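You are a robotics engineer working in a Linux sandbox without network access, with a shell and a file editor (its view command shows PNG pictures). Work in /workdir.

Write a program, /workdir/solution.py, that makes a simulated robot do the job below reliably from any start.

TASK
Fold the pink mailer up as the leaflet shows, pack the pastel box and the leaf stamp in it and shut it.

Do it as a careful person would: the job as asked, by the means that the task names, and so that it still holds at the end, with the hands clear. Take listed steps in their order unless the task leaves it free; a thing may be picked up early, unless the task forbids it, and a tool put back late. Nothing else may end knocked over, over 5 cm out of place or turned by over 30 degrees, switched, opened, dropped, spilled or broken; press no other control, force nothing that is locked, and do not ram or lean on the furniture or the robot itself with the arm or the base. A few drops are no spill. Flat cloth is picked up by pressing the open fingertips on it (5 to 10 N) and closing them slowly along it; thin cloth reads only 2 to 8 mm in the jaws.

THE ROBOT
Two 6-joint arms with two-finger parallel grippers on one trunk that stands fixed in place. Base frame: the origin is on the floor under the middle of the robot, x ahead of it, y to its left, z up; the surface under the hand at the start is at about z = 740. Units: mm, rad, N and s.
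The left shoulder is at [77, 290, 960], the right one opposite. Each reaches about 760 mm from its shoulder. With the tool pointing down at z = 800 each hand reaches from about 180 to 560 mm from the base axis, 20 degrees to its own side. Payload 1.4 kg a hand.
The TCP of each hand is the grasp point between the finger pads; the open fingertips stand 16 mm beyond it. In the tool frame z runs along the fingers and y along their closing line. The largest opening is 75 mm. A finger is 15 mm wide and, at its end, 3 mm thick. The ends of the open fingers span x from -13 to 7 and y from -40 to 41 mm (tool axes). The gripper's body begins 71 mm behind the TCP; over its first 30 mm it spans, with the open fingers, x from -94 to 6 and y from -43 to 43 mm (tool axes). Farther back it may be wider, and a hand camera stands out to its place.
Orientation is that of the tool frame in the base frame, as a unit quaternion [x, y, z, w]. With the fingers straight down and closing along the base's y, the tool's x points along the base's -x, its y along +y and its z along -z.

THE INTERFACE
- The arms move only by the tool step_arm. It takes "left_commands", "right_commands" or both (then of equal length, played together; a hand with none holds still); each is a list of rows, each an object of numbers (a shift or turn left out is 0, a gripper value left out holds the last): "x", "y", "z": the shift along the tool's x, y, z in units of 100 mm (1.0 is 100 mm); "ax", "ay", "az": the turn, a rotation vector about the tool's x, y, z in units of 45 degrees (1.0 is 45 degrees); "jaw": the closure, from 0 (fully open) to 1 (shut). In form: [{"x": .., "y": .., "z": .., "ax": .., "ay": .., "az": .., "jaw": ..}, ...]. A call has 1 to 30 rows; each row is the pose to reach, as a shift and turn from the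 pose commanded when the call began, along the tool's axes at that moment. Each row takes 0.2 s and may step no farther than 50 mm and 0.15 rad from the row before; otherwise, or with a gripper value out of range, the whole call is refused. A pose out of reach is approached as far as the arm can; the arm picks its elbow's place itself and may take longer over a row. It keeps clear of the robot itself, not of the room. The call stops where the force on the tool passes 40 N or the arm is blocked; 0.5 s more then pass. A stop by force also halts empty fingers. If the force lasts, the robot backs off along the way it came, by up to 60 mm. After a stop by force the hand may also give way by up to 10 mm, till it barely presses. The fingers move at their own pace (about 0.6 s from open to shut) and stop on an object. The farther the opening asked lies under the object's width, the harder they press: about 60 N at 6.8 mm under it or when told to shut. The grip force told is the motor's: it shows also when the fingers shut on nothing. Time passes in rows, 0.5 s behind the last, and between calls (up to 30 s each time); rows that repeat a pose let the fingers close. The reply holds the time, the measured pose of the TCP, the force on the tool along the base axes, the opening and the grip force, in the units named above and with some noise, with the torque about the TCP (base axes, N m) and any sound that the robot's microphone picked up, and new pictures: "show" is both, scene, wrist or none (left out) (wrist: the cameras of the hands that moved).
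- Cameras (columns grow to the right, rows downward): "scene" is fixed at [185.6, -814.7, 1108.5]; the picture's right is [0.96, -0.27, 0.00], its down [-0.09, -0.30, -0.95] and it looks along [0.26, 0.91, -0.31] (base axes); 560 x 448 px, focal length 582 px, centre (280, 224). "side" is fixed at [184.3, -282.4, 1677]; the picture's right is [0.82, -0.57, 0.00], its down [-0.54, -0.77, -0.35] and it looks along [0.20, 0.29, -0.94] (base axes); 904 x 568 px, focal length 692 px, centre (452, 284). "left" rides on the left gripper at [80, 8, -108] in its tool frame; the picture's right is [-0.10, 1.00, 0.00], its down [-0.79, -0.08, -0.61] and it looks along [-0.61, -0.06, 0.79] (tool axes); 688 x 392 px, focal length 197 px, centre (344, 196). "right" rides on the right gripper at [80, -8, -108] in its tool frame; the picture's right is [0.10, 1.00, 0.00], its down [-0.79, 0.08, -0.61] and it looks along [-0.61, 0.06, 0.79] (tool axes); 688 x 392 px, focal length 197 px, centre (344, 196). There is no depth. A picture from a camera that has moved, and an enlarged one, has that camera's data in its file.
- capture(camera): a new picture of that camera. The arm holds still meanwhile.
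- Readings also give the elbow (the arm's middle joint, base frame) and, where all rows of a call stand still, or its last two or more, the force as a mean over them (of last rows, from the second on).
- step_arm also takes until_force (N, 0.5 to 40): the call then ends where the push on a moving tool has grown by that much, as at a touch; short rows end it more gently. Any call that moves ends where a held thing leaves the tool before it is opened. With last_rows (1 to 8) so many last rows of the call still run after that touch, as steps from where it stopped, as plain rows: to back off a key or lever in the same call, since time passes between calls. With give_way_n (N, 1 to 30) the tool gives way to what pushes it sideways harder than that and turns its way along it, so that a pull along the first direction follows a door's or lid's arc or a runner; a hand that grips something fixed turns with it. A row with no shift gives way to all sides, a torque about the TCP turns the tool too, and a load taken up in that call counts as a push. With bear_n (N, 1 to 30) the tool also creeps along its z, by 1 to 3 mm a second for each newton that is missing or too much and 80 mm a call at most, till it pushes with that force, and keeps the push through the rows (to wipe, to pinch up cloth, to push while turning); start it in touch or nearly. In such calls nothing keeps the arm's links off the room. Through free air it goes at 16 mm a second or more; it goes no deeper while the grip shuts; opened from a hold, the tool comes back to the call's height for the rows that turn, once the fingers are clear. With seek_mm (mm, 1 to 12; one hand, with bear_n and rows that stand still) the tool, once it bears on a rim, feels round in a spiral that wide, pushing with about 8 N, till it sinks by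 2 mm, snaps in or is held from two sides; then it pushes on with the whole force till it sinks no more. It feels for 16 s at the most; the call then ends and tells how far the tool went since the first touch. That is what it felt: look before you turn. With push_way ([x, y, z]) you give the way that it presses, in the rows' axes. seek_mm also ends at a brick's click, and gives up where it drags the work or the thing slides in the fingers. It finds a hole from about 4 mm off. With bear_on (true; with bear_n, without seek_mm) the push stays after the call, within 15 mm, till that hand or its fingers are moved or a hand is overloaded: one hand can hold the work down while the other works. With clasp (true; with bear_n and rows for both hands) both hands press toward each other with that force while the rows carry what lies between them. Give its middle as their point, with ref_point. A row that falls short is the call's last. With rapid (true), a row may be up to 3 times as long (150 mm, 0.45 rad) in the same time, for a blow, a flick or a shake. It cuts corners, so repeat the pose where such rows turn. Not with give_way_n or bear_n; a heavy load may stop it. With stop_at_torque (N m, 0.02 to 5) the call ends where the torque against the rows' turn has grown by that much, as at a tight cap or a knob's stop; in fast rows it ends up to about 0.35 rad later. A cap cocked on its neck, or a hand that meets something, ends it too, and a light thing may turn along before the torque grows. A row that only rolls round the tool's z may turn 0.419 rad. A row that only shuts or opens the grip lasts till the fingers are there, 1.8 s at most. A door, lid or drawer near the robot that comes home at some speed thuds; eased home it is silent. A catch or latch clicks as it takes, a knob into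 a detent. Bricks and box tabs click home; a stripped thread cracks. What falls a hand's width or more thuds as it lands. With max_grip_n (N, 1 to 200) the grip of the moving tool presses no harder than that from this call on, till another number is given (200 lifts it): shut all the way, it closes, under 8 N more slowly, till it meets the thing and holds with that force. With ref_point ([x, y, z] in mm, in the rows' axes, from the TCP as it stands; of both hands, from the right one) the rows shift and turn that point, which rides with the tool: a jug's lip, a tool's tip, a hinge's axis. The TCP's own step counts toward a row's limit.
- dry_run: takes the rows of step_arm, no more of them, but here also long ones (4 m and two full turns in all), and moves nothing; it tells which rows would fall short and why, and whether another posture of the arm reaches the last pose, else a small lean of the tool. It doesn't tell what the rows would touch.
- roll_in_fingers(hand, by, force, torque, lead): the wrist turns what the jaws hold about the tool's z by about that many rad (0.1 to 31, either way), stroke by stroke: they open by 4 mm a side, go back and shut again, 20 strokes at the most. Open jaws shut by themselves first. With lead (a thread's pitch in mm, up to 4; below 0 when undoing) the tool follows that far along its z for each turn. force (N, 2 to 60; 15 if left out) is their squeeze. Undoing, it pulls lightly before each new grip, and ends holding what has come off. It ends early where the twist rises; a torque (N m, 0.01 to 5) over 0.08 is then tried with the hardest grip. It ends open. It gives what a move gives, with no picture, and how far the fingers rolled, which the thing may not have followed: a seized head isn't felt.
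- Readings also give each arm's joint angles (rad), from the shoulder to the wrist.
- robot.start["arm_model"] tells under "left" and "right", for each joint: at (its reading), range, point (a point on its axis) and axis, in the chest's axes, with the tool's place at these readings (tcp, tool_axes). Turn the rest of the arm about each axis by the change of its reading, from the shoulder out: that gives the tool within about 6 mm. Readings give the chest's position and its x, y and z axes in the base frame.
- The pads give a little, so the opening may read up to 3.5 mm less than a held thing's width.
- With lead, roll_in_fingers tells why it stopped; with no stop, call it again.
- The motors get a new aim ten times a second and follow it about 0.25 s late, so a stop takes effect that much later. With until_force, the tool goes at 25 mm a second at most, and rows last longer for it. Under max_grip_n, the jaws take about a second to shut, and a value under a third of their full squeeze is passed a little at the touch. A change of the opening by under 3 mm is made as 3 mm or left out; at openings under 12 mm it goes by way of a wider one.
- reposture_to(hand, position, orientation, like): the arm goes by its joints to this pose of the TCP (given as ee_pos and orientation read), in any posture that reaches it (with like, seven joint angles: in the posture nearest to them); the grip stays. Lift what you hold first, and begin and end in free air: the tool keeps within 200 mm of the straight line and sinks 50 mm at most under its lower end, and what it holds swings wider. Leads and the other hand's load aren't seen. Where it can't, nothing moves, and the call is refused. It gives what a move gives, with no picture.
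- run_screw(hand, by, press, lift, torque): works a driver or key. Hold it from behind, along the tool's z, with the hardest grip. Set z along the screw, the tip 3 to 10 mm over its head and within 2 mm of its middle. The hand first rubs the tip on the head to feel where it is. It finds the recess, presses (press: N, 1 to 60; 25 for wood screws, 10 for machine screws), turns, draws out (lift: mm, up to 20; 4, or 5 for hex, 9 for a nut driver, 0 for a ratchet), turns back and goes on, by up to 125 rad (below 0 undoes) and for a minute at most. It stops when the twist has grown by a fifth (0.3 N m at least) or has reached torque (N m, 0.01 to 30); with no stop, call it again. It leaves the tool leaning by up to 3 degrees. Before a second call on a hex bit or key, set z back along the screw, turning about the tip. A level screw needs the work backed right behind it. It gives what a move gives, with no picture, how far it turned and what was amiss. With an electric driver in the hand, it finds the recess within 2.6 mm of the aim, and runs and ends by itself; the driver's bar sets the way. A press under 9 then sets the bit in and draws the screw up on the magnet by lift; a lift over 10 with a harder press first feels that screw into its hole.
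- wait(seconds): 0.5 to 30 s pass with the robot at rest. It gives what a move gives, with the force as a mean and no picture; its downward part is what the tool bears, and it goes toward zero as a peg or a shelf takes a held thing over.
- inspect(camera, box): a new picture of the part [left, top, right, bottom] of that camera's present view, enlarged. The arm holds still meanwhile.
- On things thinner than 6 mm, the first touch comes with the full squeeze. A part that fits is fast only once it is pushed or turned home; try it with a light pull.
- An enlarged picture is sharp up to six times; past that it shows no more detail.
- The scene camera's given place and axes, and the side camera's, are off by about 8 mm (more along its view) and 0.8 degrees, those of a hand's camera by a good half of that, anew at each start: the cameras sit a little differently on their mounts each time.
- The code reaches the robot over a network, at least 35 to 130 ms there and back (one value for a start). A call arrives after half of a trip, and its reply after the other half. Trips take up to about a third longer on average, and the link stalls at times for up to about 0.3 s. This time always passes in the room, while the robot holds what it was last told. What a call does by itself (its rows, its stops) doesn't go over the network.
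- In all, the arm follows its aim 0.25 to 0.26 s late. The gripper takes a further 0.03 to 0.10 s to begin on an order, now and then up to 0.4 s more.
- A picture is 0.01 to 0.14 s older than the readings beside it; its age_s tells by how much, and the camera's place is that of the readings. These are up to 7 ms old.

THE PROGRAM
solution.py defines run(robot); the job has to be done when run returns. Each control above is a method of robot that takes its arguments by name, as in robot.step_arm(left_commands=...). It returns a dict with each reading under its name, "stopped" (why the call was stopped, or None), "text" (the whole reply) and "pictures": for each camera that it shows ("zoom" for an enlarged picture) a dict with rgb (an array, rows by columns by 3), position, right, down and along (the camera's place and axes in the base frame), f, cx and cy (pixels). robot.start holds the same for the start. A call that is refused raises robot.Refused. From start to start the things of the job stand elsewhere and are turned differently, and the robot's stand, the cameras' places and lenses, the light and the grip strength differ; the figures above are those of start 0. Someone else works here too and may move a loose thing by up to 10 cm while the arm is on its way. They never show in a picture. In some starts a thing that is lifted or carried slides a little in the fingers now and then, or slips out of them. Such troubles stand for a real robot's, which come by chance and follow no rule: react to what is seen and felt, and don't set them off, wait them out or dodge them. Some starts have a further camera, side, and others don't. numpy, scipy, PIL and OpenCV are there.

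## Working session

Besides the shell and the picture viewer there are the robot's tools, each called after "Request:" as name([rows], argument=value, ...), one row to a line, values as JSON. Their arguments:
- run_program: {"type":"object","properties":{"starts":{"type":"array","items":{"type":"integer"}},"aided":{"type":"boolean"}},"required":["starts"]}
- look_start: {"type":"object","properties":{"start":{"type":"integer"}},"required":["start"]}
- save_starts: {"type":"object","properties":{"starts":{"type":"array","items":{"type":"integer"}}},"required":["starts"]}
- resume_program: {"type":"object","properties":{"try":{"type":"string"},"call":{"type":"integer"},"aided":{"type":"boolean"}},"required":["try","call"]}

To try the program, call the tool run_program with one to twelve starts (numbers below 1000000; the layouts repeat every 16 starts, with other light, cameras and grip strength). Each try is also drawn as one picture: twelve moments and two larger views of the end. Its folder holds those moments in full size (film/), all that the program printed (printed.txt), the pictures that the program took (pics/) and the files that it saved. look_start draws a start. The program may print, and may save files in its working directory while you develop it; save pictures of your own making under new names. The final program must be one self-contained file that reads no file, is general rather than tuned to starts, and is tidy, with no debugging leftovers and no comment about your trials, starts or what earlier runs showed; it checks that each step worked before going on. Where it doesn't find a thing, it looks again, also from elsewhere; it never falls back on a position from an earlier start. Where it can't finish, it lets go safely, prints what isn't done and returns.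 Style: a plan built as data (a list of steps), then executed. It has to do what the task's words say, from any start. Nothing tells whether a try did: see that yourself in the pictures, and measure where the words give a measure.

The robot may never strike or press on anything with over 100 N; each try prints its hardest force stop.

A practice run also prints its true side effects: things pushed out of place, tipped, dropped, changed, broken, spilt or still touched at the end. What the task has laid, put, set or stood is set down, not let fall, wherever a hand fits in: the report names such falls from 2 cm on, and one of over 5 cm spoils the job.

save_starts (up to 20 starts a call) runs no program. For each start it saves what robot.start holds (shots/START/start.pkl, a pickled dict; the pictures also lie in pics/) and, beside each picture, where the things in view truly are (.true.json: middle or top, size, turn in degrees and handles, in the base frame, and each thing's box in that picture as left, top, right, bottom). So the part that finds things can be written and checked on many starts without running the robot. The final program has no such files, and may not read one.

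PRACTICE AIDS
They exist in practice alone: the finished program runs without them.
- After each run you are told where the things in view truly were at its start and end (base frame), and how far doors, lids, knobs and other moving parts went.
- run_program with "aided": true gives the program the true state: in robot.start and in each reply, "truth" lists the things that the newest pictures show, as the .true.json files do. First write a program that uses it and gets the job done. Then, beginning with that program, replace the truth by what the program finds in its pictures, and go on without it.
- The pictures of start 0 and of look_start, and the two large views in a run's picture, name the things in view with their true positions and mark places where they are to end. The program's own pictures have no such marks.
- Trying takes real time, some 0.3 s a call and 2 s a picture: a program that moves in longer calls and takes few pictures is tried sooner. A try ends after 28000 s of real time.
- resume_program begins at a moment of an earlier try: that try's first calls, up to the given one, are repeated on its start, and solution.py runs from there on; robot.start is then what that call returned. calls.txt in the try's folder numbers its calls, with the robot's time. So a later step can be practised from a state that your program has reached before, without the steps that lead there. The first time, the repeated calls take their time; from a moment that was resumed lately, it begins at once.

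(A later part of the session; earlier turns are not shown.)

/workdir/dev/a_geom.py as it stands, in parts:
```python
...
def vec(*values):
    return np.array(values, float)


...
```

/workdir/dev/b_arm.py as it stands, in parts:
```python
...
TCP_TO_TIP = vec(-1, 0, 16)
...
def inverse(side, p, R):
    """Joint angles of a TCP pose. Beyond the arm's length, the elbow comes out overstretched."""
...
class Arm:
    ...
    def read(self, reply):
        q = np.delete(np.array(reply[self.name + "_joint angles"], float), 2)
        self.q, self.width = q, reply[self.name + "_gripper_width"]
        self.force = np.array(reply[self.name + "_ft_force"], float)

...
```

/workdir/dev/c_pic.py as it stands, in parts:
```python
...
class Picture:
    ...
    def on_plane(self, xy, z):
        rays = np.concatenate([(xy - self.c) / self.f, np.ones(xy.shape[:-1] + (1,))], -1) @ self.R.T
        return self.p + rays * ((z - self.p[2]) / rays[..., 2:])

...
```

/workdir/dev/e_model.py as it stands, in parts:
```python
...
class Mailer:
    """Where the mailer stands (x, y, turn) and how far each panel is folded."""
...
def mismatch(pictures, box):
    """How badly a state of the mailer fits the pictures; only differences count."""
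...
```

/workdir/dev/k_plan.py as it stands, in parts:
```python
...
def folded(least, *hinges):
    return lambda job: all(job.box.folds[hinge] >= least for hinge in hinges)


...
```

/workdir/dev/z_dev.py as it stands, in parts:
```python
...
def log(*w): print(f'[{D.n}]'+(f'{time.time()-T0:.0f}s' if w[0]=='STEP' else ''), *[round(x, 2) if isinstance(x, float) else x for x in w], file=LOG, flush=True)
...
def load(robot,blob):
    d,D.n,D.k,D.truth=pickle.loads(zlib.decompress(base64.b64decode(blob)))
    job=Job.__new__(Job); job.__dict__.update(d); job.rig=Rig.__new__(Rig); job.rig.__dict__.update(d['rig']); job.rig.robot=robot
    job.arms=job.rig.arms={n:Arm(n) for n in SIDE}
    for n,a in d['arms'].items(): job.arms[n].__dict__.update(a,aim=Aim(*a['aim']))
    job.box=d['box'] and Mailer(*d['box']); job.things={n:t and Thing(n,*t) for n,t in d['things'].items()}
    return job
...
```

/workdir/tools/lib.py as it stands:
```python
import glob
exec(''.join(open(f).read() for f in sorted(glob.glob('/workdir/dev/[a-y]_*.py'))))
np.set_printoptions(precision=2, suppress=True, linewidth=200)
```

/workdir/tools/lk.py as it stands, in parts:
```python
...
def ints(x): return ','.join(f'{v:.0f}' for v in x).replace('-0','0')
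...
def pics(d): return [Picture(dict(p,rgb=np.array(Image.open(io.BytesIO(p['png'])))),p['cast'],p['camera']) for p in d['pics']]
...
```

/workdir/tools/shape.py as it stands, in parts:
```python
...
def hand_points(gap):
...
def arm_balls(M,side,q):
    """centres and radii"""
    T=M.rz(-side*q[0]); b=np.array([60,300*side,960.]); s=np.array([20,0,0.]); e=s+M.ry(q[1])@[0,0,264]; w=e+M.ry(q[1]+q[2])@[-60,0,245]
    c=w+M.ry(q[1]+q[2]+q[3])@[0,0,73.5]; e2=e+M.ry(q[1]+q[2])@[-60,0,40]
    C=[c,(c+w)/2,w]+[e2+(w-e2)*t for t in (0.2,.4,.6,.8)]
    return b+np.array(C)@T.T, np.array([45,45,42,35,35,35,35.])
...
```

View /workdir/v/a.png

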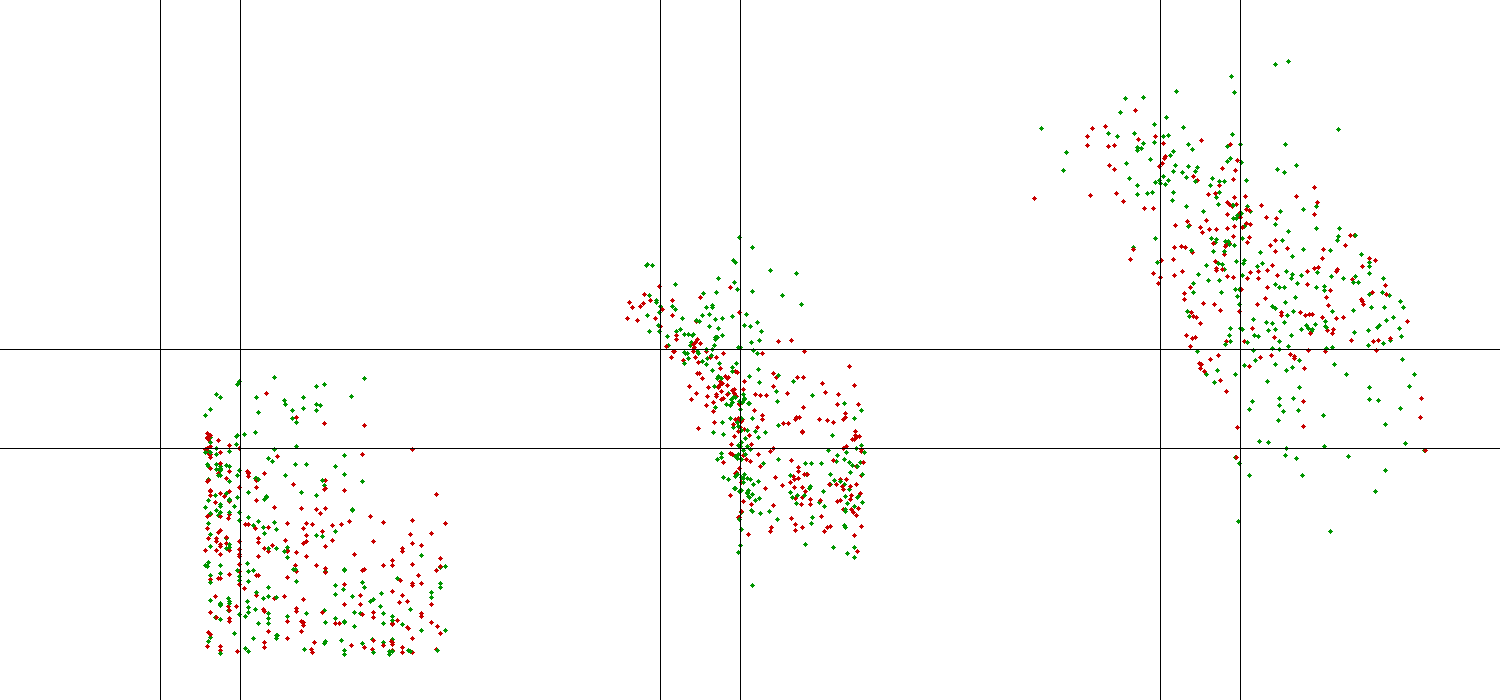

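```bash
cd /workdir; cat > /tmp/body4.py <<'EOF'
exec(open('/workdir/tools/lib.py').read())
import pickle,sys,types
sys.path.append('tools'); from shape import *
S,N=pickle.load(open('/tmp/body_s.pkl','rb'))
M=types.SimpleNamespace(rz=rz,ry=ry)
def prep(L):
    T=np.array([p+R@TCP_TO_TIP for s,p,R,*_ in L]); Rs=np.array([l[2] for l in L]); C=np.array([arm_balls(M,s,inverse(s,p,R))[0][:3] for s,p,R,*_ in L])
    P=np.array([t+hand_points(75*(1-l[3]))@l[2].T for t,l in zip(T,L)])
    return T,Rs,C,np.array([l[3] for l in L]),np.array([l[0] for l in L]),P
A,B=prep(S),prep(N)
def sd(P,front,top,bot):
    d=np.stack([P[...,0]-front,np.maximum(P[...,2]-top,bot-P[...,2])],-1)
    return np.linalg.norm(np.maximum(d,0),axis=-1)+np.minimum(d.max(-1),0)
def marg(x,D):
    T,Rs,C,J,s,P=D
    return np.c_[sd(P,*x[:3]).min(1)-x[3], sd(C,*x[:3])-x[4:7]]
def res(x): return np.r_[marg(x,A).min(1),np.minimum(marg(x,B).min(1),0)]
r=least_squares(res,vec(150,855,800,3,40,40,40),loss='cauchy',f_scale=3)
m=marg(r.x,A); print(r.x.round(0),np.percentile(m.min(1),[0,5,25,50,75,90,95,100]).round(0),np.bincount(m.argmin(1)))
T,Rs,C,J,s,P=A; H=hand_points(0)
import collections
G=collections.defaultdict(list)
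for i in range(len(T)):
    h=hand_points(75*(1-J[i]))[sd(P[i],*r.x[:3]).argmin()]
    G[(int(round(h[0]/30)*30),int(round(h[2]/30)*30),int(J[i])) if m[i].argmin()==0 else 'arm'].append(m[i].min())
for k,v in sorted(G.items(),key=str): print(k,len(v),np.percentile(v,[0,25,50,75,100]).round(0))
for i in np.argsort(-m.min(1))[:24]: print(round(m[i].min()),(T[i]*(1,s[i],1)).round(),'cam',((T[i]+Rs[i]@vec(86,0,-137))*(1,s[i],1)).round(),'wr',(C[i,0]*(1,s[i],1)).round(),(inverse(*S[i][:3])).round(1))
EOF
python3 /tmp/body4.py
```

```text
[ 423. 1125.  542. -264. -243. -221. -224.] [-25. -19.  -7.   0.   4.   7.  11.  65.] [445   2   8   1]
arm 11 [-13.  -4.  -0.   1.  12.]
(-30, -180, 0) 1 [2. 2. 2. 2. 2.]
(-30, -180, 1) 1 [1. 1. 1. 1. 1.]
(-30, -30, 0) 1 [-16. -16. -16. -16. -16.]
(-30, -30, 1) 6 [-1. -0.  1.  1.  2.]
(-30, -60, 0) 1 [-20. -20. -20. -20. -20.]
(-30, -90, 0) 5 [-13. -11.  -8.  -4.  -0.]
(-30, -90, 1) 7 [-2. -0. -0.  1.  5.]
(-30, 0, 0) 2 [-15. -12.  -8.  -5.  -2.]
(-60, -150, 0) 1 [1. 1. 1. 1. 1.]
(-60, -180, 0) 1 [4. 4. 4. 4. 4.]
(-60, -180, 1) 1 [2. 2. 2. 2. 2.]
(-60, -30, 0) 1 [-23. -23. -23. -23. -23.]
(-60, -30, 1) 1 [1. 1. 1. 1. 1.]
(-60, -60, 0) 4 [-21. -20. -17. -15. -15.]
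(-60, -60, 1) 1 [3. 3. 3. 3. 3.]
(-60, -90, 0) 4 [-13. -12.  -9.  -5.  -4.]
(-60, -90, 1) 3 [-4. -2. -0.  1.  2.]
(-90, -120, 0) 1 [-0. -0. -0. -0. -0.]
(-90, -60, 0) 1 [-20. -20. -20. -20. -20.]
(-90, -60, 1) 1 [5. 5. 5. 5. 5.]
(-90, -90, 0) 11 [-8. -7. -3.  1.  2.]
(-90, -90, 1) 25 [-2. -0.  1.  4.  5.]
(0, -30, 0) 28 [-25. -20. -10.  -3.  33.]
(0, -30, 1) 10 [-0.  1.  2.  6. 40.]
(0, -60, 0) 37 [-24. -19. -15.  -9.  31.]
(0, -60, 1) 22 [ 1.  2.  3.  5. 35.]
(0, -90, 0) 52 [-21. -14.  -8.  -0.  65.]
(0, -90, 1) 48 [-7. -2. -0.  1. 47.]
(0, 0, 0) 6 [-25. -24. -21. -12.   3.]
(0, 0, 1) 4 [ 8. 10. 13. 16. 17.]
(60, -150, 0) 2 [ 5.  7.  8.  9. 11.]
(60, -150, 1) 1 [11. 11. 11. 11. 11.]
(90, -120, 0) 9 [-8. -4.  4.  7.  9.]
(90, -120, 1) 10 [-7. -1.  6. 12. 48.]
(90, -150, 0) 66 [-8. -2.  4.  7. 10.]
(90, -150, 1) 70 [-9. -2.  3.  5.  8.]
65 [250. 222. 864.] cam [143. 284. 967.] wr [ 262.  330. 1017.] [-0.1 -0.1  2.5  0.7  1.   0. ]
48 [270. 228. 869.] cam [132. 297. 921.] wr [ 197.  266. 1038.] [ 0.2 -0.7  2.8  0.4  1.4 -0.2]
47 [222. 186. 879.] cam [149. 292. 977.] wr [272. 349. 958.] [-0.2  0.3  2.4  0.9  0.6 -0.1]
40 [210. 206. 868.] cam [110. 235. 991.] wr [ 230.  216. 1055.] [ 0.5 -0.3  2.5  0.8  1.5  0.3]
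35 [240. 213. 868.] cam [211. 363. 922.] wr [ 139.  286. 1009.] [ 0.2 -1.1  3.   0.6  1.  -1.5]
33 [228. 175. 867.] cam [129. 253. 969.] wr [ 222.  198. 1053.] [ 0.6 -0.3  2.5  0.7  1.5 -0. ]
31 [252. 178. 875.] cam [127. 266. 927.] wr [ 160.  194. 1038.] [ 0.8 -0.7  2.8  0.4  1.9 -0.1]
31 [200. 158. 877.] cam [124. 294. 921.] wr [ 228.  289. 1009.] [ 0.1 -0.3  2.7  0.6  0.7 -0.4]
30 [214. 220. 796.] cam [118. 281. 910.] wr [240. 279. 973.] [ 0.1 -0.1  2.7  0.4  1.2 -0. ]
29 [232. 212. 856.] cam [ 97. 220. 944.] wr [ 168.  123. 1009.] [ 1.  -0.1  2.5  0.8  2.2  0.4]
28 [228. 155. 864.] cam [116. 237. 947.] wr [ 194.  185. 1046.] [ 0.7 -0.4  2.6  0.5  1.6  0.1]
21 [234. 196. 831.] cam [104. 237. 916.] wr [201. 317. 970.] [-0.1 -0.4  2.9  0.2  0.9  0.4]
18 [216. 201. 812.] cam [129. 277. 925.] wr [235. 230. 997.] [ 0.4 -0.2  2.6  0.5  1.4 -0.1]
17 [186. 182. 870.] cam [111. 321. 906.] wr [ 200.  308. 1009.] [-0.1 -0.4  2.7  0.8  0.7 -0.7]
16 [208. 203. 772.] cam [112. 229. 899.] wr [229. 288. 938.] [0.1 0.  2.8 0.2 1.2 0.4]
16 [180. 197. 811.] cam [114. 309. 906.] wr [248. 326. 929.] [-0.1  0.3  2.6  0.6  0.8 -0.4]
14 [218. 193. 834.] cam [ 93. 221. 934.] wr [160. 119. 997.] [ 1.1 -0.1  2.5  0.6  2.1  0.3]
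14 [248. 211. 874.] cam [234. 366. 917.] wr [ 144.  304. 1000.] [-0.  -1.   3.   0.6  0.8 -1.8]
13 [266. 228. 836.] cam [116. 260. 890.] wr [ 194.  283. 1001.] [ 0.1 -0.6  2.9  0.2  1.4  0.2]
13 [242. 211. 831.] cam [107. 263. 903.] wr [150. 166. 989.] [ 1.  -0.3  2.8  0.3  2.2  0.1]
12 [290.  56. 730.] cam [142. 110. 770.] wr [210. 117. 889.] [ 0.9  0.5  2.7 -0.8  1.8  0.6]
11 [296.  95. 731.] cam [152. 152. 779.] wr [225. 154. 895.] [ 0.7  0.4  2.8 -0.8  1.7  0.4]
11 [240. 210. 862.] cam [128. 286. 951.] wr [ 147.  170. 1020.] [ 1.  -0.5  2.7  0.5  2.1 -0.2]
11 [296. -29. 732.] cam [145.  12. 773.] wr [213.  28. 891.] [ 1.1  0.6  2.4 -0.5  2.   0.8]
```

```bash
cd /workdir; cat > /tmp/body5.py <<'EOF'
exec(open('/workdir/tools/lib.py').read())
import pickle,sys,types
sys.path.append('tools'); from shape import *
S,N=pickle.load(open('/tmp/body_s.pkl','rb'))
def foot(s,p,R): c=(p+R@(TCP_TO_TIP+vec(86,0,-137)))*(1,s,1); return np.hypot(c[0]-60,c[1]-300),c[2]
F=[l for l in S if foot(*l[:3])[0]<115 and foot(*l[:3])[1]>880]; print(np.array([foot(*l[:3]) for l in F]).round().tolist())
S=[l for l in S if not(foot(*l[:3])[0]<115 and foot(*l[:3])[1]>880) and inverse(*l[:3])[2]<2.9]
M=types.SimpleNamespace(rz=rz,ry=ry)
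H=hand_points(0)
def prep(L):
    T=np.array([p+R@TCP_TO_TIP for s,p,R,*_ in L]); Rs=np.array([l[2] for l in L]); C=np.array([arm_balls(M,s,inverse(s,p,R))[0][:3] for s,p,R,*_ in L])
    return T,Rs,C,np.array([l[3] for l in L]),np.array([l[0] for l in L]),T[:,None]+np.einsum('nij,kj->nki',Rs,H)
A,B=prep(S),prep(N)
def sd(P,front,top,bot):
    d=np.stack([P[...,0]-front,np.maximum(P[...,2]-top,bot-P[...,2])],-1)
    return np.linalg.norm(np.maximum(d,0),axis=-1)+np.minimum(d.max(-1),0)
def marg(x,D):
    T,Rs,C,J,s,P=D
    return np.c_[sd(P,*x[:3]).min(1)-x[3], sd(C,*x[:3])-x[4:7]]
def res(x): return np.r_[marg(x,A).min(1),np.minimum(marg(x,B).min(1),0)]
r=least_squares(res,vec(145,850,800,8,45,45,45),loss='cauchy',f_scale=3,bounds=([100,800,600,0,20,20,20],[200,900,850,20,70,70,70]))
m=marg(r.x,A); print(r.x.round(0),np.percentile(m.min(1),[0,5,25,50,75,90,95,100]).round(0),np.bincount(m.argmin(1)))
T,Rs,C,J,s,P=A
import collections
G=collections.defaultdict(list)
for i in range(len(T)):
    h=H[sd(P[i],*r.x[:3]).argmin()]
    G[(int(round(h[0]/45)*45),int(round(h[2]/30)*30)) if m[i].argmin()==0 else 'arm'].append(m[i].min())
for k,v in sorted(G.items(),key=str): print(k,len(v),np.percentile(v,[0,25,50,75,100]).round(0))
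for i in np.argsort(-m.min(1))[:8]: print(round(m[i].min()),(T[i]*(1,s[i],1)).round(),'cam',((T[i]+Rs[i]@vec(86,0,-137))*(1,s[i],1)).round(),'wr',(C[i,0]*(1,s[i],1)).round(),(inverse(*S[i][:3])).round(1))
EOF
python3 /tmp/body5.py; grep -h "robot's body" runs/074*/log.txt | cut -c1-220 | head; grep -B6 "robot's body" runs/074_start1/log.txt | cut -c1-150 | head -24
```

```text
[[69.0, 928.0], [70.0, 889.0], [61.0, 910.0], [75.0, 883.0], [55.0, 906.0], [83.0, 927.0], [82.0, 932.0], [77.0, 889.0], [96.0, 958.0], [55.0, 906.0], [87.0, 899.0], [97.0, 908.0], [79.0, 901.0], [74.0, 923.0], [76.0, 916.0], [90.0, 976.0], [100.0, 886.0], [88.0, 899.0], [66.0, 882.0], [102.0, 887.0], [64.0, 920.0], [72.0, 925.0], [67.0, 913.0], [85.0, 920.0], [69.0, 890.0], [73.0, 921.0], [51.0, 909.0], [91.0, 913.0], [75.0, 927.0], [101.0, 886.0], [106.0, 910.0], [103.0, 976.0], [69.0, 951.0], [75.0, 963.0], [84.0, 969.0], [106.0, 971.0], [88.0, 944.0], [92.0, 892.0], [84.0, 967.0], [110.0, 922.0], [111.0, 940.0], [64.0, 921.0], [80.0, 958.0], [84.0, 947.0], [69.0, 923.0], [86.0, 934.0], [89.0, 977.0], [84.0, 970.0], [82.0, 991.0], [60.0, 908.0], [88.0, 891.0], [90.0, 946.0], [59.0, 903.0], [86.0, 943.0], [66.0, 923.0], [77.0, 885.0], [101.0, 893.0], [82.0, 947.0]]
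[161. 861. 792.   0.  28.  41.  23.] [-12.  -8.  -3.  -0.   2.   4.   5.  11.] [364   4   3]
arm 7 [-7. -0. -0.  0.  2.]
(-45, -150) 2 [-2. -1. -0.  0.  1.]
(-45, -180) 2 [-1. -1. -0.  0.  0.]
(-45, -30) 5 [-1. -1. -0.  0.  1.]
(-45, -60) 1 [2. 2. 2. 2. 2.]
(-45, -90) 20 [-5. -2. -2. -1.  4.]
(-90, -120) 1 [-3. -3. -3. -3. -3.]
(-90, -60) 4 [-2.  1.  2.  3.  3.]
(-90, -90) 40 [-5. -2. -1.  1.  5.]
(0, -30) 16 [-2. -1.  1.  2.  3.]
(0, -60) 35 [-0.  1.  2.  3.  5.]
(0, -90) 81 [-9. -5. -2. -0.  4.]
(0, 0) 2 [ 8.  9. 10. 11. 11.]
(45, -150) 2 [3. 3. 3. 4. 4.]
(90, -120) 18 [-10.  -3.  -0.   3.   6.]
(90, -150) 135 [-12.  -5.   1.   4.   7.]
11 [182. 216. 861.] cam [ 65. 168. 963.] wr [ 129.  267. 1034.] [ 0.5 -1.   2.8  0.9  1.7  1.2]
8 [178. 221. 858.] cam [ 72. 173. 970.] wr [ 140.  273. 1034.] [ 0.3 -1.   2.8  0.9  1.6  1.1]
7 [266. 220. 744.] cam [180. 269. 872.] wr [253. 380. 841.] [-0.4  0.7  2.6  0.   0.7  0.5]
6 [276. 219. 748.] cam [179. 255. 873.] wr [252. 370. 858.] [-0.4  0.6  2.7 -0.2  0.8  0.6]
6 [306. 184. 750.] cam [187. 251. 837.] wr [257. 360. 794.] [-0.3  1.   2.7 -1.   0.4  1. ]
6 [322.  36. 772.] cam [185. -10. 843.] wr [251.  53. 945.] [0.9 0.4 2.3 0.1 2.  1.3]
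6 [276.  45. 753.] cam [189. -62. 839.] wr [270.  -6. 934.] [1.  0.7 1.8 0.9 2.  1.8]
6 [276. 140. 765.] cam [172. 193. 877.] wr [286. 263. 907.] [ 0.2  0.3  2.6 -0.2  1.   0.6]
[194] TEXT left hand out of reach, approached as far as the arm can: row 5 (row 5: the arm would meet the robot's body; short by 6.0 mm and 0.017 rad)
[223] TEXT left hand out of reach, approached as far as the arm can: row 5 (row 5: the arm would meet the robot's body; short by 5.0 mm and 0.017 rad)
[163] TEXT left hand out of reach, approached as far as the arm can: row 19 (row 19: the arm would meet the robot's body; short by 19.0 mm and 0.0 rad)
[172] TEXT left hand out of reach, approached as far as the arm can: row 19 (row 19: the arm would meet the robot's body; short by 20.0 mm and 0.0 rad)
[181] TEXT left hand out of reach, approached as far as the arm can: row 19 (row 19: the arm would meet the robot's body; short by 20.0 mm and 0.0 rad)
[174] TEXT left hand out of reach, approached as far as the arm can: row 18 (row 18: the arm would meet the robot's body; short by 12.0 mm and 0.0 rad)
[183] TEXT left hand out of reach, approached as far as the arm can: row 18 (row 18: the arm would meet the robot's body; short by 15.0 mm and 0.0 rad)
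[192] TEXT left hand out of reach, approached as far as the arm can: row 18 (row 18: the arm would meet the robot's body; short by 13.0 mm and 0.0 rad)
[274] TEXT right hand out of reach, approached as far as the arm can: row 9 (row 9: the arm would meet the robot's body; short by 8.0 mm and 0.017 rad)
[189] LOOK 329,-7,-4 err [-3.3  1.8  0.1] 1s
[189] FIND pastel box 491,236,91 err [-6.  1.] 0.6
[189] FIND leaf stamp 362,-349,161 err [-3.5 -1.1] 0.4
[192] LOOK 329,-7,-4 err [-3.4  1.7  0.1] 3s
[192]378s STEP 2 raise the front wall
[193]   raise_front 8  | L -44,48,9 m 0,-1,0 f 0,0,-1 w74.9
[194] TEXT left hand out of reach, approached as far as the arm can: row 5 (row 5: the arm would meet the robot's body; short by 6.0 mm and 0.017 rad)
--
[210]   raise_front 13 M325,-6,-3,0 F=4 | L -64,50,4 m -2,2,-6 f 0,0,-14 w25.9
[211]   raise_front 15 M320,-4,-3,0 | L -63,53,4 m -9,5,-8 f 3,0,-14
[213]   raise_front 18 M330,-8,-4,0 | L -41,48,9 m 0,0,1 f 0,0,-1 w74.9
[217] LOOK 327,-6,-4 err [-3.3  2.   0. ] F=4-1 2s
[217]440s STEP 2 raise the front wall
[218]   raise_front 8  | L -43,47,11 m 0,-1,1 f 1,0,-2 w74.9
[223] TEXT left hand out of reach, approached as far as the arm can: row 5 (row 5: the arm would meet the robot's body; short by 5.0 mm and 0.017 rad)
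```

```bash
cd /workdir; cat > op <<'EOF'
#!/bin/bash
# op 'regex' [run prefix]: matching log lines of all starts, one per line
p=${2:-$(ls runs | sort | tail -1 | cut -c1-3)}
grep -E "$1" runs/${p}*/log.txt | sed -E 's/runs\/[0-9]+_start//; s/\/log.txt:/ /; s/  +/ /g' | cut -c1-${3:-170}
EOF
chmod +x op; for k in 'lift_strip 1[0-3]' 'bend_strip' 'roll_wall (9|10|13)'; do ./op "$k" 074_start'{5,11,13}' ; done 2>/dev/null | head -0; ./op 'lift_strip 1[013]|bend_strip|roll_wall (9|10|13)' 074 | grep -E '^(5|11|13) ' | sort -k3,4 -s
```

```text
11 [341] bend_strip 5 | L -18,203,9 m -2,-1,1 f -1,1,0
11 [370] bend_strip 5 | R -18,-203,9 m -2,1,1 f -1,-2,1
13 [322] bend_strip 5 | L -16,204,11 m 0,-1,3 f 0,0,-1
13 [351] bend_strip 5 | R -18,-205,9 m -2,-1,1 f 1,2,-1
5 [327] bend_strip 5 | L -18,204,8 m -2,-1,0 f 0,0,0
5 [356] bend_strip 5 | R -17,-204,8 m -1,0,0 f 0,0,-1
11 [342] bend_strip 6 li=10 lt=81 lo=90 lbe=90 lfe=90 | L -18,62,67 m -2,2,-4 f 0,1,-2
11 [371] bend_strip 6 rfe=90 ri=11 rt=76 ro=90 rbe=90 | R -18,-62,68 m -2,-1,-2 f -1,-1,-3
13 [323] bend_strip 6 lo=89 lt=83 li=11 lbe=89 | L -16,61,66 m 0,1,-4 f -1,1,-2
13 [352] bend_strip 6 rfe=90 ri=10 rt=83 ro=90 rbe=90 | R -18,-63,66 m -2,-3,-5 f 0,0,-3
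5 [328] bend_strip 6 li=10 lt=91 lo=90 lbe=90 lfe=90 | L -15,62,64 m 1,1,-6 f -1,1,-3
5 [357] bend_strip 6 rfe=90 rt=86 ri=10 ro=90 rbe=90 | R -17,-62,66 m -1,-2,-5 f -1,-1,-2
11 [336] lift_strip 10 | L -30,226,1 m -6,1,0 f 0,0,-4 w59.5
11 [365] lift_strip 10 | R -31,-227,0 m -7,-1,0 f 1,0,-4 w59.5
13 [317] lift_strip 10 | L -28,227,1 m -4,2,1 f 1,0,-5 w60.1
13 [346] lift_strip 10 | R -28,-227,1 m -4,-1,0 f 0,0,-4 w59.5
5 [322] lift_strip 10 | L -29,225,2 m -4,0,2 f 1,0,-5 w59.5
5 [351] lift_strip 10 | R -26,-227,1 m -2,-1,1 f 0,0,-5 w59.8
11 [337] lift_strip 11 | L -31,219,0 m -7,3,0 f 1,-5,-3 w60.1
11 [366] lift_strip 11 | R -31,-218,0 m -7,-2,0 f 1,4,-4 w59.8
13 [318] lift_strip 11 | L -28,213,1 m -4,-3,1 f 1,-3,-4 w60.5
13 [347] lift_strip 11 | R -27,-215,1 m -3,0,1 f 0,4,-3 w59.8
5 [323] lift_strip 11 | L -28,214,2 m -4,-1,2 f 1,-4,-4 w59.9
5 [352] lift_strip 11 | R -26,-214,1 m -2,2,2 f 0,4,-4 w60.2
11 [340] lift_strip 13 li=1 lt=1 lo=14 | L -25,228,40 m -1,-3,1 f 0,0,1 w59.8
11 [369] lift_strip 13 ri=1 rt=1 ro=14 | R -24,-229,41 m 0,1,2 f 0,0,-1 w59.8
13 [321] lift_strip 13 lo=13 lt=1 li=1 | L -25,228,42 m -1,-3,3 f 0,0,-1 w60.1
13 [350] lift_strip 13 ri=1 rt=1 ro=13 | R -23,-230,41 m 1,1,2 f 0,0,-1 w59.5
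5 [326] lift_strip 13 li=1 lt=1 lo=14 | L -25,226,38 m -1,-4,-1 f 0,1,2 w59.6
5 [355] lift_strip 13 rt=1 ri=1 ro=13 | R -22,-230,38 m 2,1,-1 f 0,0,1 w59.9
11 [345] roll_wall 10 | L -9,90,44 m -1,-2,-1 f -1,0,1
11 [374] roll_wall 10 M384,11,0,0 | R -9,-91,45 m -1,1,0 f -1,0,1
13 [326] roll_wall 10 | L -11,91,44 m -3,-1,-1 f 0,-1,0
13 [355] roll_wall 10 M378,2,0,0 | R -12,-91,46 m -4,1,1 f 0,1,-1
5 [331] roll_wall 10 li=13 lt=97 | L -8,91,45 m 0,-1,0 f 0,-1,0
5 [360] roll_wall 10 | R -10,-92,44 m -2,0,-1 f 0,1,0
11 [346] roll_wall 13 M382,6,0,0 li=60 | R -9,58,22 m -3,-1,-1 f 1,3,-2 w22.0
11 [375] roll_wall 13 ri=60 | L -12,-60,23 m -6,-1,0 f 0,-1,0 w22.0
13 [327] roll_wall 13 lt=98 li=62 | R -11,59,22 m -5,0,-2 f 1,2,-2 w22.0
13 [356] roll_wall 13 ri=59 | L -11,-60,22 m -5,-1,-2 f 1,-2,-1 w21.4
5 [332] roll_wall 13 M405,-5,-2,0 li=61 | R -11,62,22 m -5,2,-2 f 0,1,-1 w22.3
5 [361] roll_wall 13 M408,-3,-2,0 ri=60 | L -8,-60,21 m -2,0,-3 f 0,-1,0 w22.0
11 [344] roll_wall 9 lt=98 | R -13,32,52 m -3,-1,-4 f -1,-2,1
11 [373] roll_wall 9 ri=9 rt=98 | L -12,-32,53 m -2,1,-3 f -2,2,1
13 [325] roll_wall 9 lt=96 | R -12,32,54 m -2,-1,-2 f 0,0,-1
13 [354] roll_wall 9 rt=99 | L -13,-33,52 m -3,1,-3 f -1,1,0
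5 [330] roll_wall 9 li=14 lt=95 | R -13,31,51 m -3,-2,-5 f -1,0,0
5 [359] roll_wall 9 rt=99 ri=12 | L -13,-33,51 m -3,0,-4 f -1,1,1
```

```bash
cd /workdir; ./op ' (park|survey|stand_aside|hover_over|touch_blank|carry [46]) [0-9]* *[MPL][0-9]' 074 150 | head -30; ./op 'TROUBLE' 074 120 | grep -v 'out of reach' | head -20; grep -B8 -A3 'came down' runs/074_start1/log.txt | cut -c1-160
```

```text
1 [67] carry 4 P267,172,749,128,0 | L -161,300,34 m -2,-1,-1 f 0,0,2 w74.9
11 [229] park 12 M353,9,0,0 F=71 | L -26,200,128 m -1,0,-2 f 0,0,1
11 [266] park 12 M376,9,-4,0 | L -27,200,128 m -2,0,-2 f 0,1,2
13 [210] park 12 M355,4,-2,0 F=70 | L -25,199,128 m 0,-1,-2 f 0,1,2
13 [247] park 12 M375,1,-4,0 | L -25,199,128 m 0,-1,-2 f 0,1,1
2 [174] park 12 M352,-1,-3,0 F=72 | L -26,199,128 m -1,-1,-2 f 0,1,2
2 [211] park 12 M376,-2,-4,0 | L -26,199,128 m -1,-1,-2 f 0,1,1
2 [315] park 12 M358,-302,8,49 F=59 lfe=64 B=75 | R -13,-206,129 m -5,-4,-1 f 3,2,1 w12.6
2 [318] park 12 M360,-305,13,64 F=72 lfe=70 B=72 | L -41,197,132 m 1,0,2 f 0,0,-1
5 [223] park 12 M398,-2,-3,0 F=70 | L -25,199,128 m 0,-1,-2 f 0,1,1
5 [344] park 12 M405,-2,-2,0 | L -23,200,134 m 1,0,4 f 0,0,-1
5 [448] park 12 M405,-4,0,0 | L -22,199,130 m -1,-1,0 f 0,1,1
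5 [499] park 12 L401,-14,770,90,0 | L -20,199,132 m 1,-1,2 f 0,0,-1
5 [508] park 12 P402,2,752,90,0 | L -20,200,134 m 1,-1,4 f 0,0,0
6 [216] park 12 M332,12,-1,0 F=70 | L -20,199,128 m -1,-1,-2 f 0,1,2
6 [252] park 12 M364,11,-2,0 | L -27,200,129 m -2,0,-1 f 0,0,1
6 [279] park 12 M364,9,-2,0 | L -34,199,131 m 0,0,1 f 0,0,1
6 [372] park 12 M372,40,3,0 | L -25,201,128 m -1,1,-2 f 0,0,0 w0.6
6 [441] park 12 M374,5,4,0 | L -16,200,128 m -1,-1,-2 f 0,1,2
6 [470] park 12 M375,-10,14,0 lt=90 | L -15,201,128 m -1,0,-2 f 0,0,1
1 [72] TROUBLE a finger came down on the pastel box
11 [474] TROUBLE the hand has missed the side wall
13 [455] TROUBLE the hand has missed the side wall
2 [313] TROUBLE stopped in row 7 (right hand): the arm was blocked (hand on something outside); the commanded pose is no
5 [495] TROUBLE the right hand cannot reach [525. 39. 901.]
5 [504] TROUBLE the right hand cannot reach [525. 38. 900.]
5 [513] TROUBLE the right hand cannot reach [525. 37. 900.]
6 [367] TROUBLE stopped in row 3 (left hand): the arm was blocked (hand on something outside); the commanded pose is now
6 [387] TROUBLE stopped in row 12 (right hand): the force on the tool passed its limit at 40 N (the readings are from af
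6 [409] TROUBLE stopped in row 9 (left hand): the force on the tool passed its limit at 40 N (the readings are from afte
6 [436] TROUBLE stopped in row 15 (left hand): the force on the tool passed its limit at 40 N (the readings are from aft
6 [465] TROUBLE stopped in row 3 (left hand): the arm was blocked (hand on the other arm); the commanded pose is now the
[61] FIND pastel box 288,236,124 err [-4.1  3. ] 0.2
[61] FIND leaf stamp 363,-346,161 err [-2.6  1.8] 0.0
[64] LOOK 321,-102,-22 err [-2.7  2.3 -0.1] 1s
[64]140s STEP 1 make room
[65]   hover_over 5  | L -160,301,69 m -2,0,-1 f 0,0,2 w74.9
[66] FIND pastel box 288,236,124 err [-4.3  3.1] 0.3
[67]   carry 4 P267,172,749,128,0 | L -161,300,34 m -2,-1,-1 f 0,0,2 w74.9
[72]   carry 6  | L -161,298,16 m -3,-2,6 f 1,1,-7 w64.1
[72] TROUBLE a finger came down on the pastel box
[80] LOOK 321,-102,-22 err [-3.1  2.2 -0.1] 3s
[80]160s STEP 1 make room
[81]   hover_over 5  | L -159,299,68 m -1,-1,-2 f 0,0,2 w74.9
```

```bash
cd /workdir; cat > /tmp/m1.py <<'EOF'
import sys; sys.argv=['x']; __name__='x'
exec(open('/workdir/tools/lk.py').read())
for f,h in (('runs/074_start6/look_283.pkl','right front ear'),('runs/074_start6/look_298.pkl','right front ear'),('runs/074_start6/look_298.pkl','left front ear'),('runs/074_start13/look_277.pkl','right front ear'),('runs/074_start13/look_277.pkl','left front ear'),('runs/074_start13/look_277.pkl','right back ear')):
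    d=pickle.load(open(f,'rb')); PP=pics(d); b=Mailer(*d['got']); print(f,h,round(d['truth'][h]))
    for P in PP:
        m=[mismatch([P],b.folded({h:a})) for a in (-27,-15,-12,-8,0,15,30,45,60,75,83,88,93,105)]; print('  ',P.camera[0],ints(np.array(m)-m[-3]))
EOF
python3 /tmp/m1.py
```

```text
runs/074_start6/look_283.pkl right front ear -12
   l 912,-23,-249,-283,6,5,10,-17,-11,-2,0,0,0,29
   r 1324,183,-10,-51,-38,-14,-7,-7,0,0,0,0,0,-19
   s 144,-32,-53,-56,5,30,40,30,0,0,0,0,0,0
runs/074_start6/look_298.pkl right front ear -12
   l 736,-278,-497,-555,-26,4,6,-10,-11,-3,-1,0,6,30
   r 2207,374,-109,-209,-13,-6,-2,-1,0,0,0,0,0,0
   s 194,4,-34,-78,-18,22,36,41,41,0,0,0,0,0
runs/074_start6/look_298.pkl left front ear 86
   l 1486,646,497,388,161,135,127,133,124,54,-7,0,36,131
   r 2092,1169,960,663,145,78,115,83,28,-6,-4,0,34,44
   s 1298,936,866,743,663,515,486,311,126,27,-2,0,8,61
runs/074_start13/look_277.pkl right front ear 87
   l 2042,1185,865,578,58,64,99,66,5,-9,-4,0,3,35
   r 2314,1167,864,488,145,140,136,130,111,46,-12,0,37,121
   s 948,723,667,603,534,381,307,262,145,49,3,0,3,18
runs/074_start13/look_277.pkl left front ear -12
   l 884,-183,-287,-163,-48,-20,-27,-11,0,0,0,0,0,-8
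   r -27,-824,-880,-612,-84,59,68,59,13,-6,-5,0,22,41
   s 64,-75,-80,-78,-26,6,23,32,7,10,0,0,0,0
runs/074_start13/look_277.pkl right back ear 85
   l 1211,841,744,659,482,405,409,440,415,231,85,0,-37,191
   r 2967,2974,2901,2769,2484,1696,901,173,131,81,-1,0,59,112
   s 1273,892,801,622,464,178,119,196,208,176,122,0,2,206
```

```bash
cd /workdir; cat > /tmp/m2.py <<'EOF'
import sys; sys.argv=['x']; __name__='x'
exec(open('/workdir/tools/lk.py').read())
d=pickle.load(open('runs/074_start6/look_283.pkl','rb')); P=pics(d)[2]
for z in (840,850,860,875,895): print(z,'foot',P.on_plane(vec(115,297),z).round(),'corner',P.on_plane(vec(265,322),z).round(),'far edge',P.on_plane(vec(165,235),z).round(),'bottom',P.on_plane(vec(265,388),z-50).round())
EOF
python3 /tmp/m2.py
```

```text
840 foot [  69. -262.  840.] corner [ 182. -399.  840.] far edge [196. -35. 840.] bottom [ 165. -431.  790.]
850 foot [  64. -289.  850.] corner [ 172. -419.  850.] far edge [185. -72. 850.] bottom [ 157. -446.  800.]
860 foot [  59. -315.  860.] corner [ 161. -440.  860.] far edge [ 174. -109.  860.] bottom [ 150. -462.  810.]
875 foot [  51. -355.  875.] corner [ 146. -470.  875.] far edge [ 157. -163.  875.] bottom [ 138. -485.  825.]
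895 foot [  40. -408.  895.] corner [ 125. -511.  895.] far edge [ 136. -237.  895.] bottom [ 122. -516.  845.]
```

```bash
cd /workdir; ./op 'STEP [12] |LOOK|slide_blank 1[5-9]' 074_start11 | head -32 | cut -c1-150; ./op 'STEP 1 squ' 074 | cut -d' ' -f1 | uniq -c | tr '\n' ' '; ./op 'seat_wall|squeeze|spread' 074_start13 | head -12
```

```text
[61] LOOK 475,-23,31 err [-1.8 -7.4 -0.9] 2s
[64] LOOK 475,-23,31 err [-1.7 -7.4 -0.8] 1s
[64]132s STEP 1 make room
[89] LOOK 475,-23,31 err [-1.9 -7. -0.8] 1s
[89]162s STEP 1 square the flat mailer up
[93] slide_blank 15 M438,2,13,0 | L 24,151,6 m -1,0,1 f 1,2,-4 | R -94,-56,5 m 5,-3,0 f -2,2,-5
[94] slide_blank 17 | L 23,150,38 m -1,-1,3 f 0,0,-1 | R -98,-55,35 m 0,-2,0 f 0,0,0
[99] LOOK 437,-5,12 err [-0.8 -6.9 -1.2] 1s
[99]191s STEP 1 square the flat mailer up
[103] slide_blank 15 M430,5,7,0 | L 2,126,6 m -4,1,1 f 2,1,-5 | R -36,-109,6 m 6,-1,1 f -3,1,-4
[104] slide_blank 17 | L 5,123,37 m -2,-2,2 f 0,1,0 | R -41,-111,35 m 1,-3,0 f 0,1,0
[109] LOOK 429,-1,6 err [-1. -6.3 -0.7] 1s
[109]214s STEP 1 square the flat mailer up
[113] slide_blank 15 M426,6,5,0 | L -2,121,6 m -4,0,1 f 2,1,-5 | R -20,-116,6 m 3,-1,1 f -3,0,-4
[114] slide_blank 17 | L 2,119,36 m -1,-2,2 f 0,0,0 | R -22,-117,36 m 2,-1,1 f 0,0,0
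[119] LOOK 426,0,4 err [-0.2 -6. -1.1] 1s
[119]237s STEP 1 square the flat mailer up
[123] slide_blank 15 | L -2,122,6 m -2,3,1 f 2,0,-5 | R -10,-119,5 m 6,0,0 f -3,0,-4
[124] slide_blank 17 | L 0,117,37 m 0,-2,2 f 0,0,1 | R -14,-120,35 m 2,-2,0 f 0,0,0
[129] LOOK 425,0,4 err [-0.7 -6.1 -1.3] 1s
[129]256s STEP 1 square the flat mailer up
[133] slide_blank 15 | L -2,120,7 m -2,1,2 f 2,0,-5 | R -10,-118,5 m 5,0,1 f -3,0,-4
[134] slide_blank 17 | L 0,118,36 m -1,-2,1 f 0,0,1 | R -13,-119,36 m 3,-1,2 f 0,1,0
[139] LOOK 425,0,3 err [-0.1 -6. -0.6] 1s
[139]279s STEP 1 calibrate at the workplace
[200] LOOK 424,1,3 err [-1.4 -5.2 -0.6] 1s
[203] LOOK 424,1,3 err [-1.1 -5.1 -0.6] 1s
[203]388s STEP 2 raise the front wall
[224] LOOK 423,2,3 err [-1.4 -4.5 -0.9] F=71+1 2s
[233] LOOK 353,5,-1 err [-0.3 -4.2 -0.8] F=71-1 2s
[249] LOOK 351,9,-1 err [-2.8 -4.3 -1.6] F=70-1 B=43-1 2s
[261] LOOK 353,9,0 err [-1.3 -3.5 -0.2] B=87+1 L=2+1 lbe=-11+0 rbe=-11+2 2s
      2 1       5 11       3 13       1 14       2 2       2 4       3 5       2 6 [328] seat_wall 12 M377,0,0,0 | R -5,37,4 m -6,-7,-2 f 2,3,-21 w21.4 F26
[329] seat_wall 13 | L -9,91,25 m -3,-1,-3 f 0,0,2
[330] squeeze 1 | R -6,42,6 m -7,-2,1 f 2,13,-20 w21.7 F31 | L -10,90,26 m -4,-2,-2 f 0,-9,2
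[331] spread 1 lt=72 li=108 | R -5,41,7 m -5,-5,0 f 2,13,-20 w44.3 F25
[332] squeeze 1 | R -5,35,4 m -5,-10,-3 f 2,3,-23 w45.0 F23 | L -7,93,25 m -1,1,-3 f 0,0,1
[333] seat_wall 17 | L -34,77,73 m -2,0,0 f 0,0,0
[334] seat_wall 20 lt=79 li=101 | L -37,80,60 m -5,3,-7 f 1,0,-23 F25
[335] seat_wall 21 B=88 lt=95 li=86 | R -4,36,4 m -5,-7,-2 f 3,3,-24 w38.1 F23
[336] seat_wall 26 | R -24,-39,102 m 1,1,2 f -1,-1,2
[357] seat_wall 12 M379,0,0,0 | L -5,-37,5 m -5,7,-1 f 3,-4,-20 w20.8 F26
[358] seat_wall 13 | R -9,-93,27 m -3,-1,-1 f 0,1,1
[359] squeeze 1 | L -6,-41,7 m -7,2,1 f 3,-14,-20 w21.1 F29 | R -9,-90,28 m -3,2,0 f 0,10,0
```

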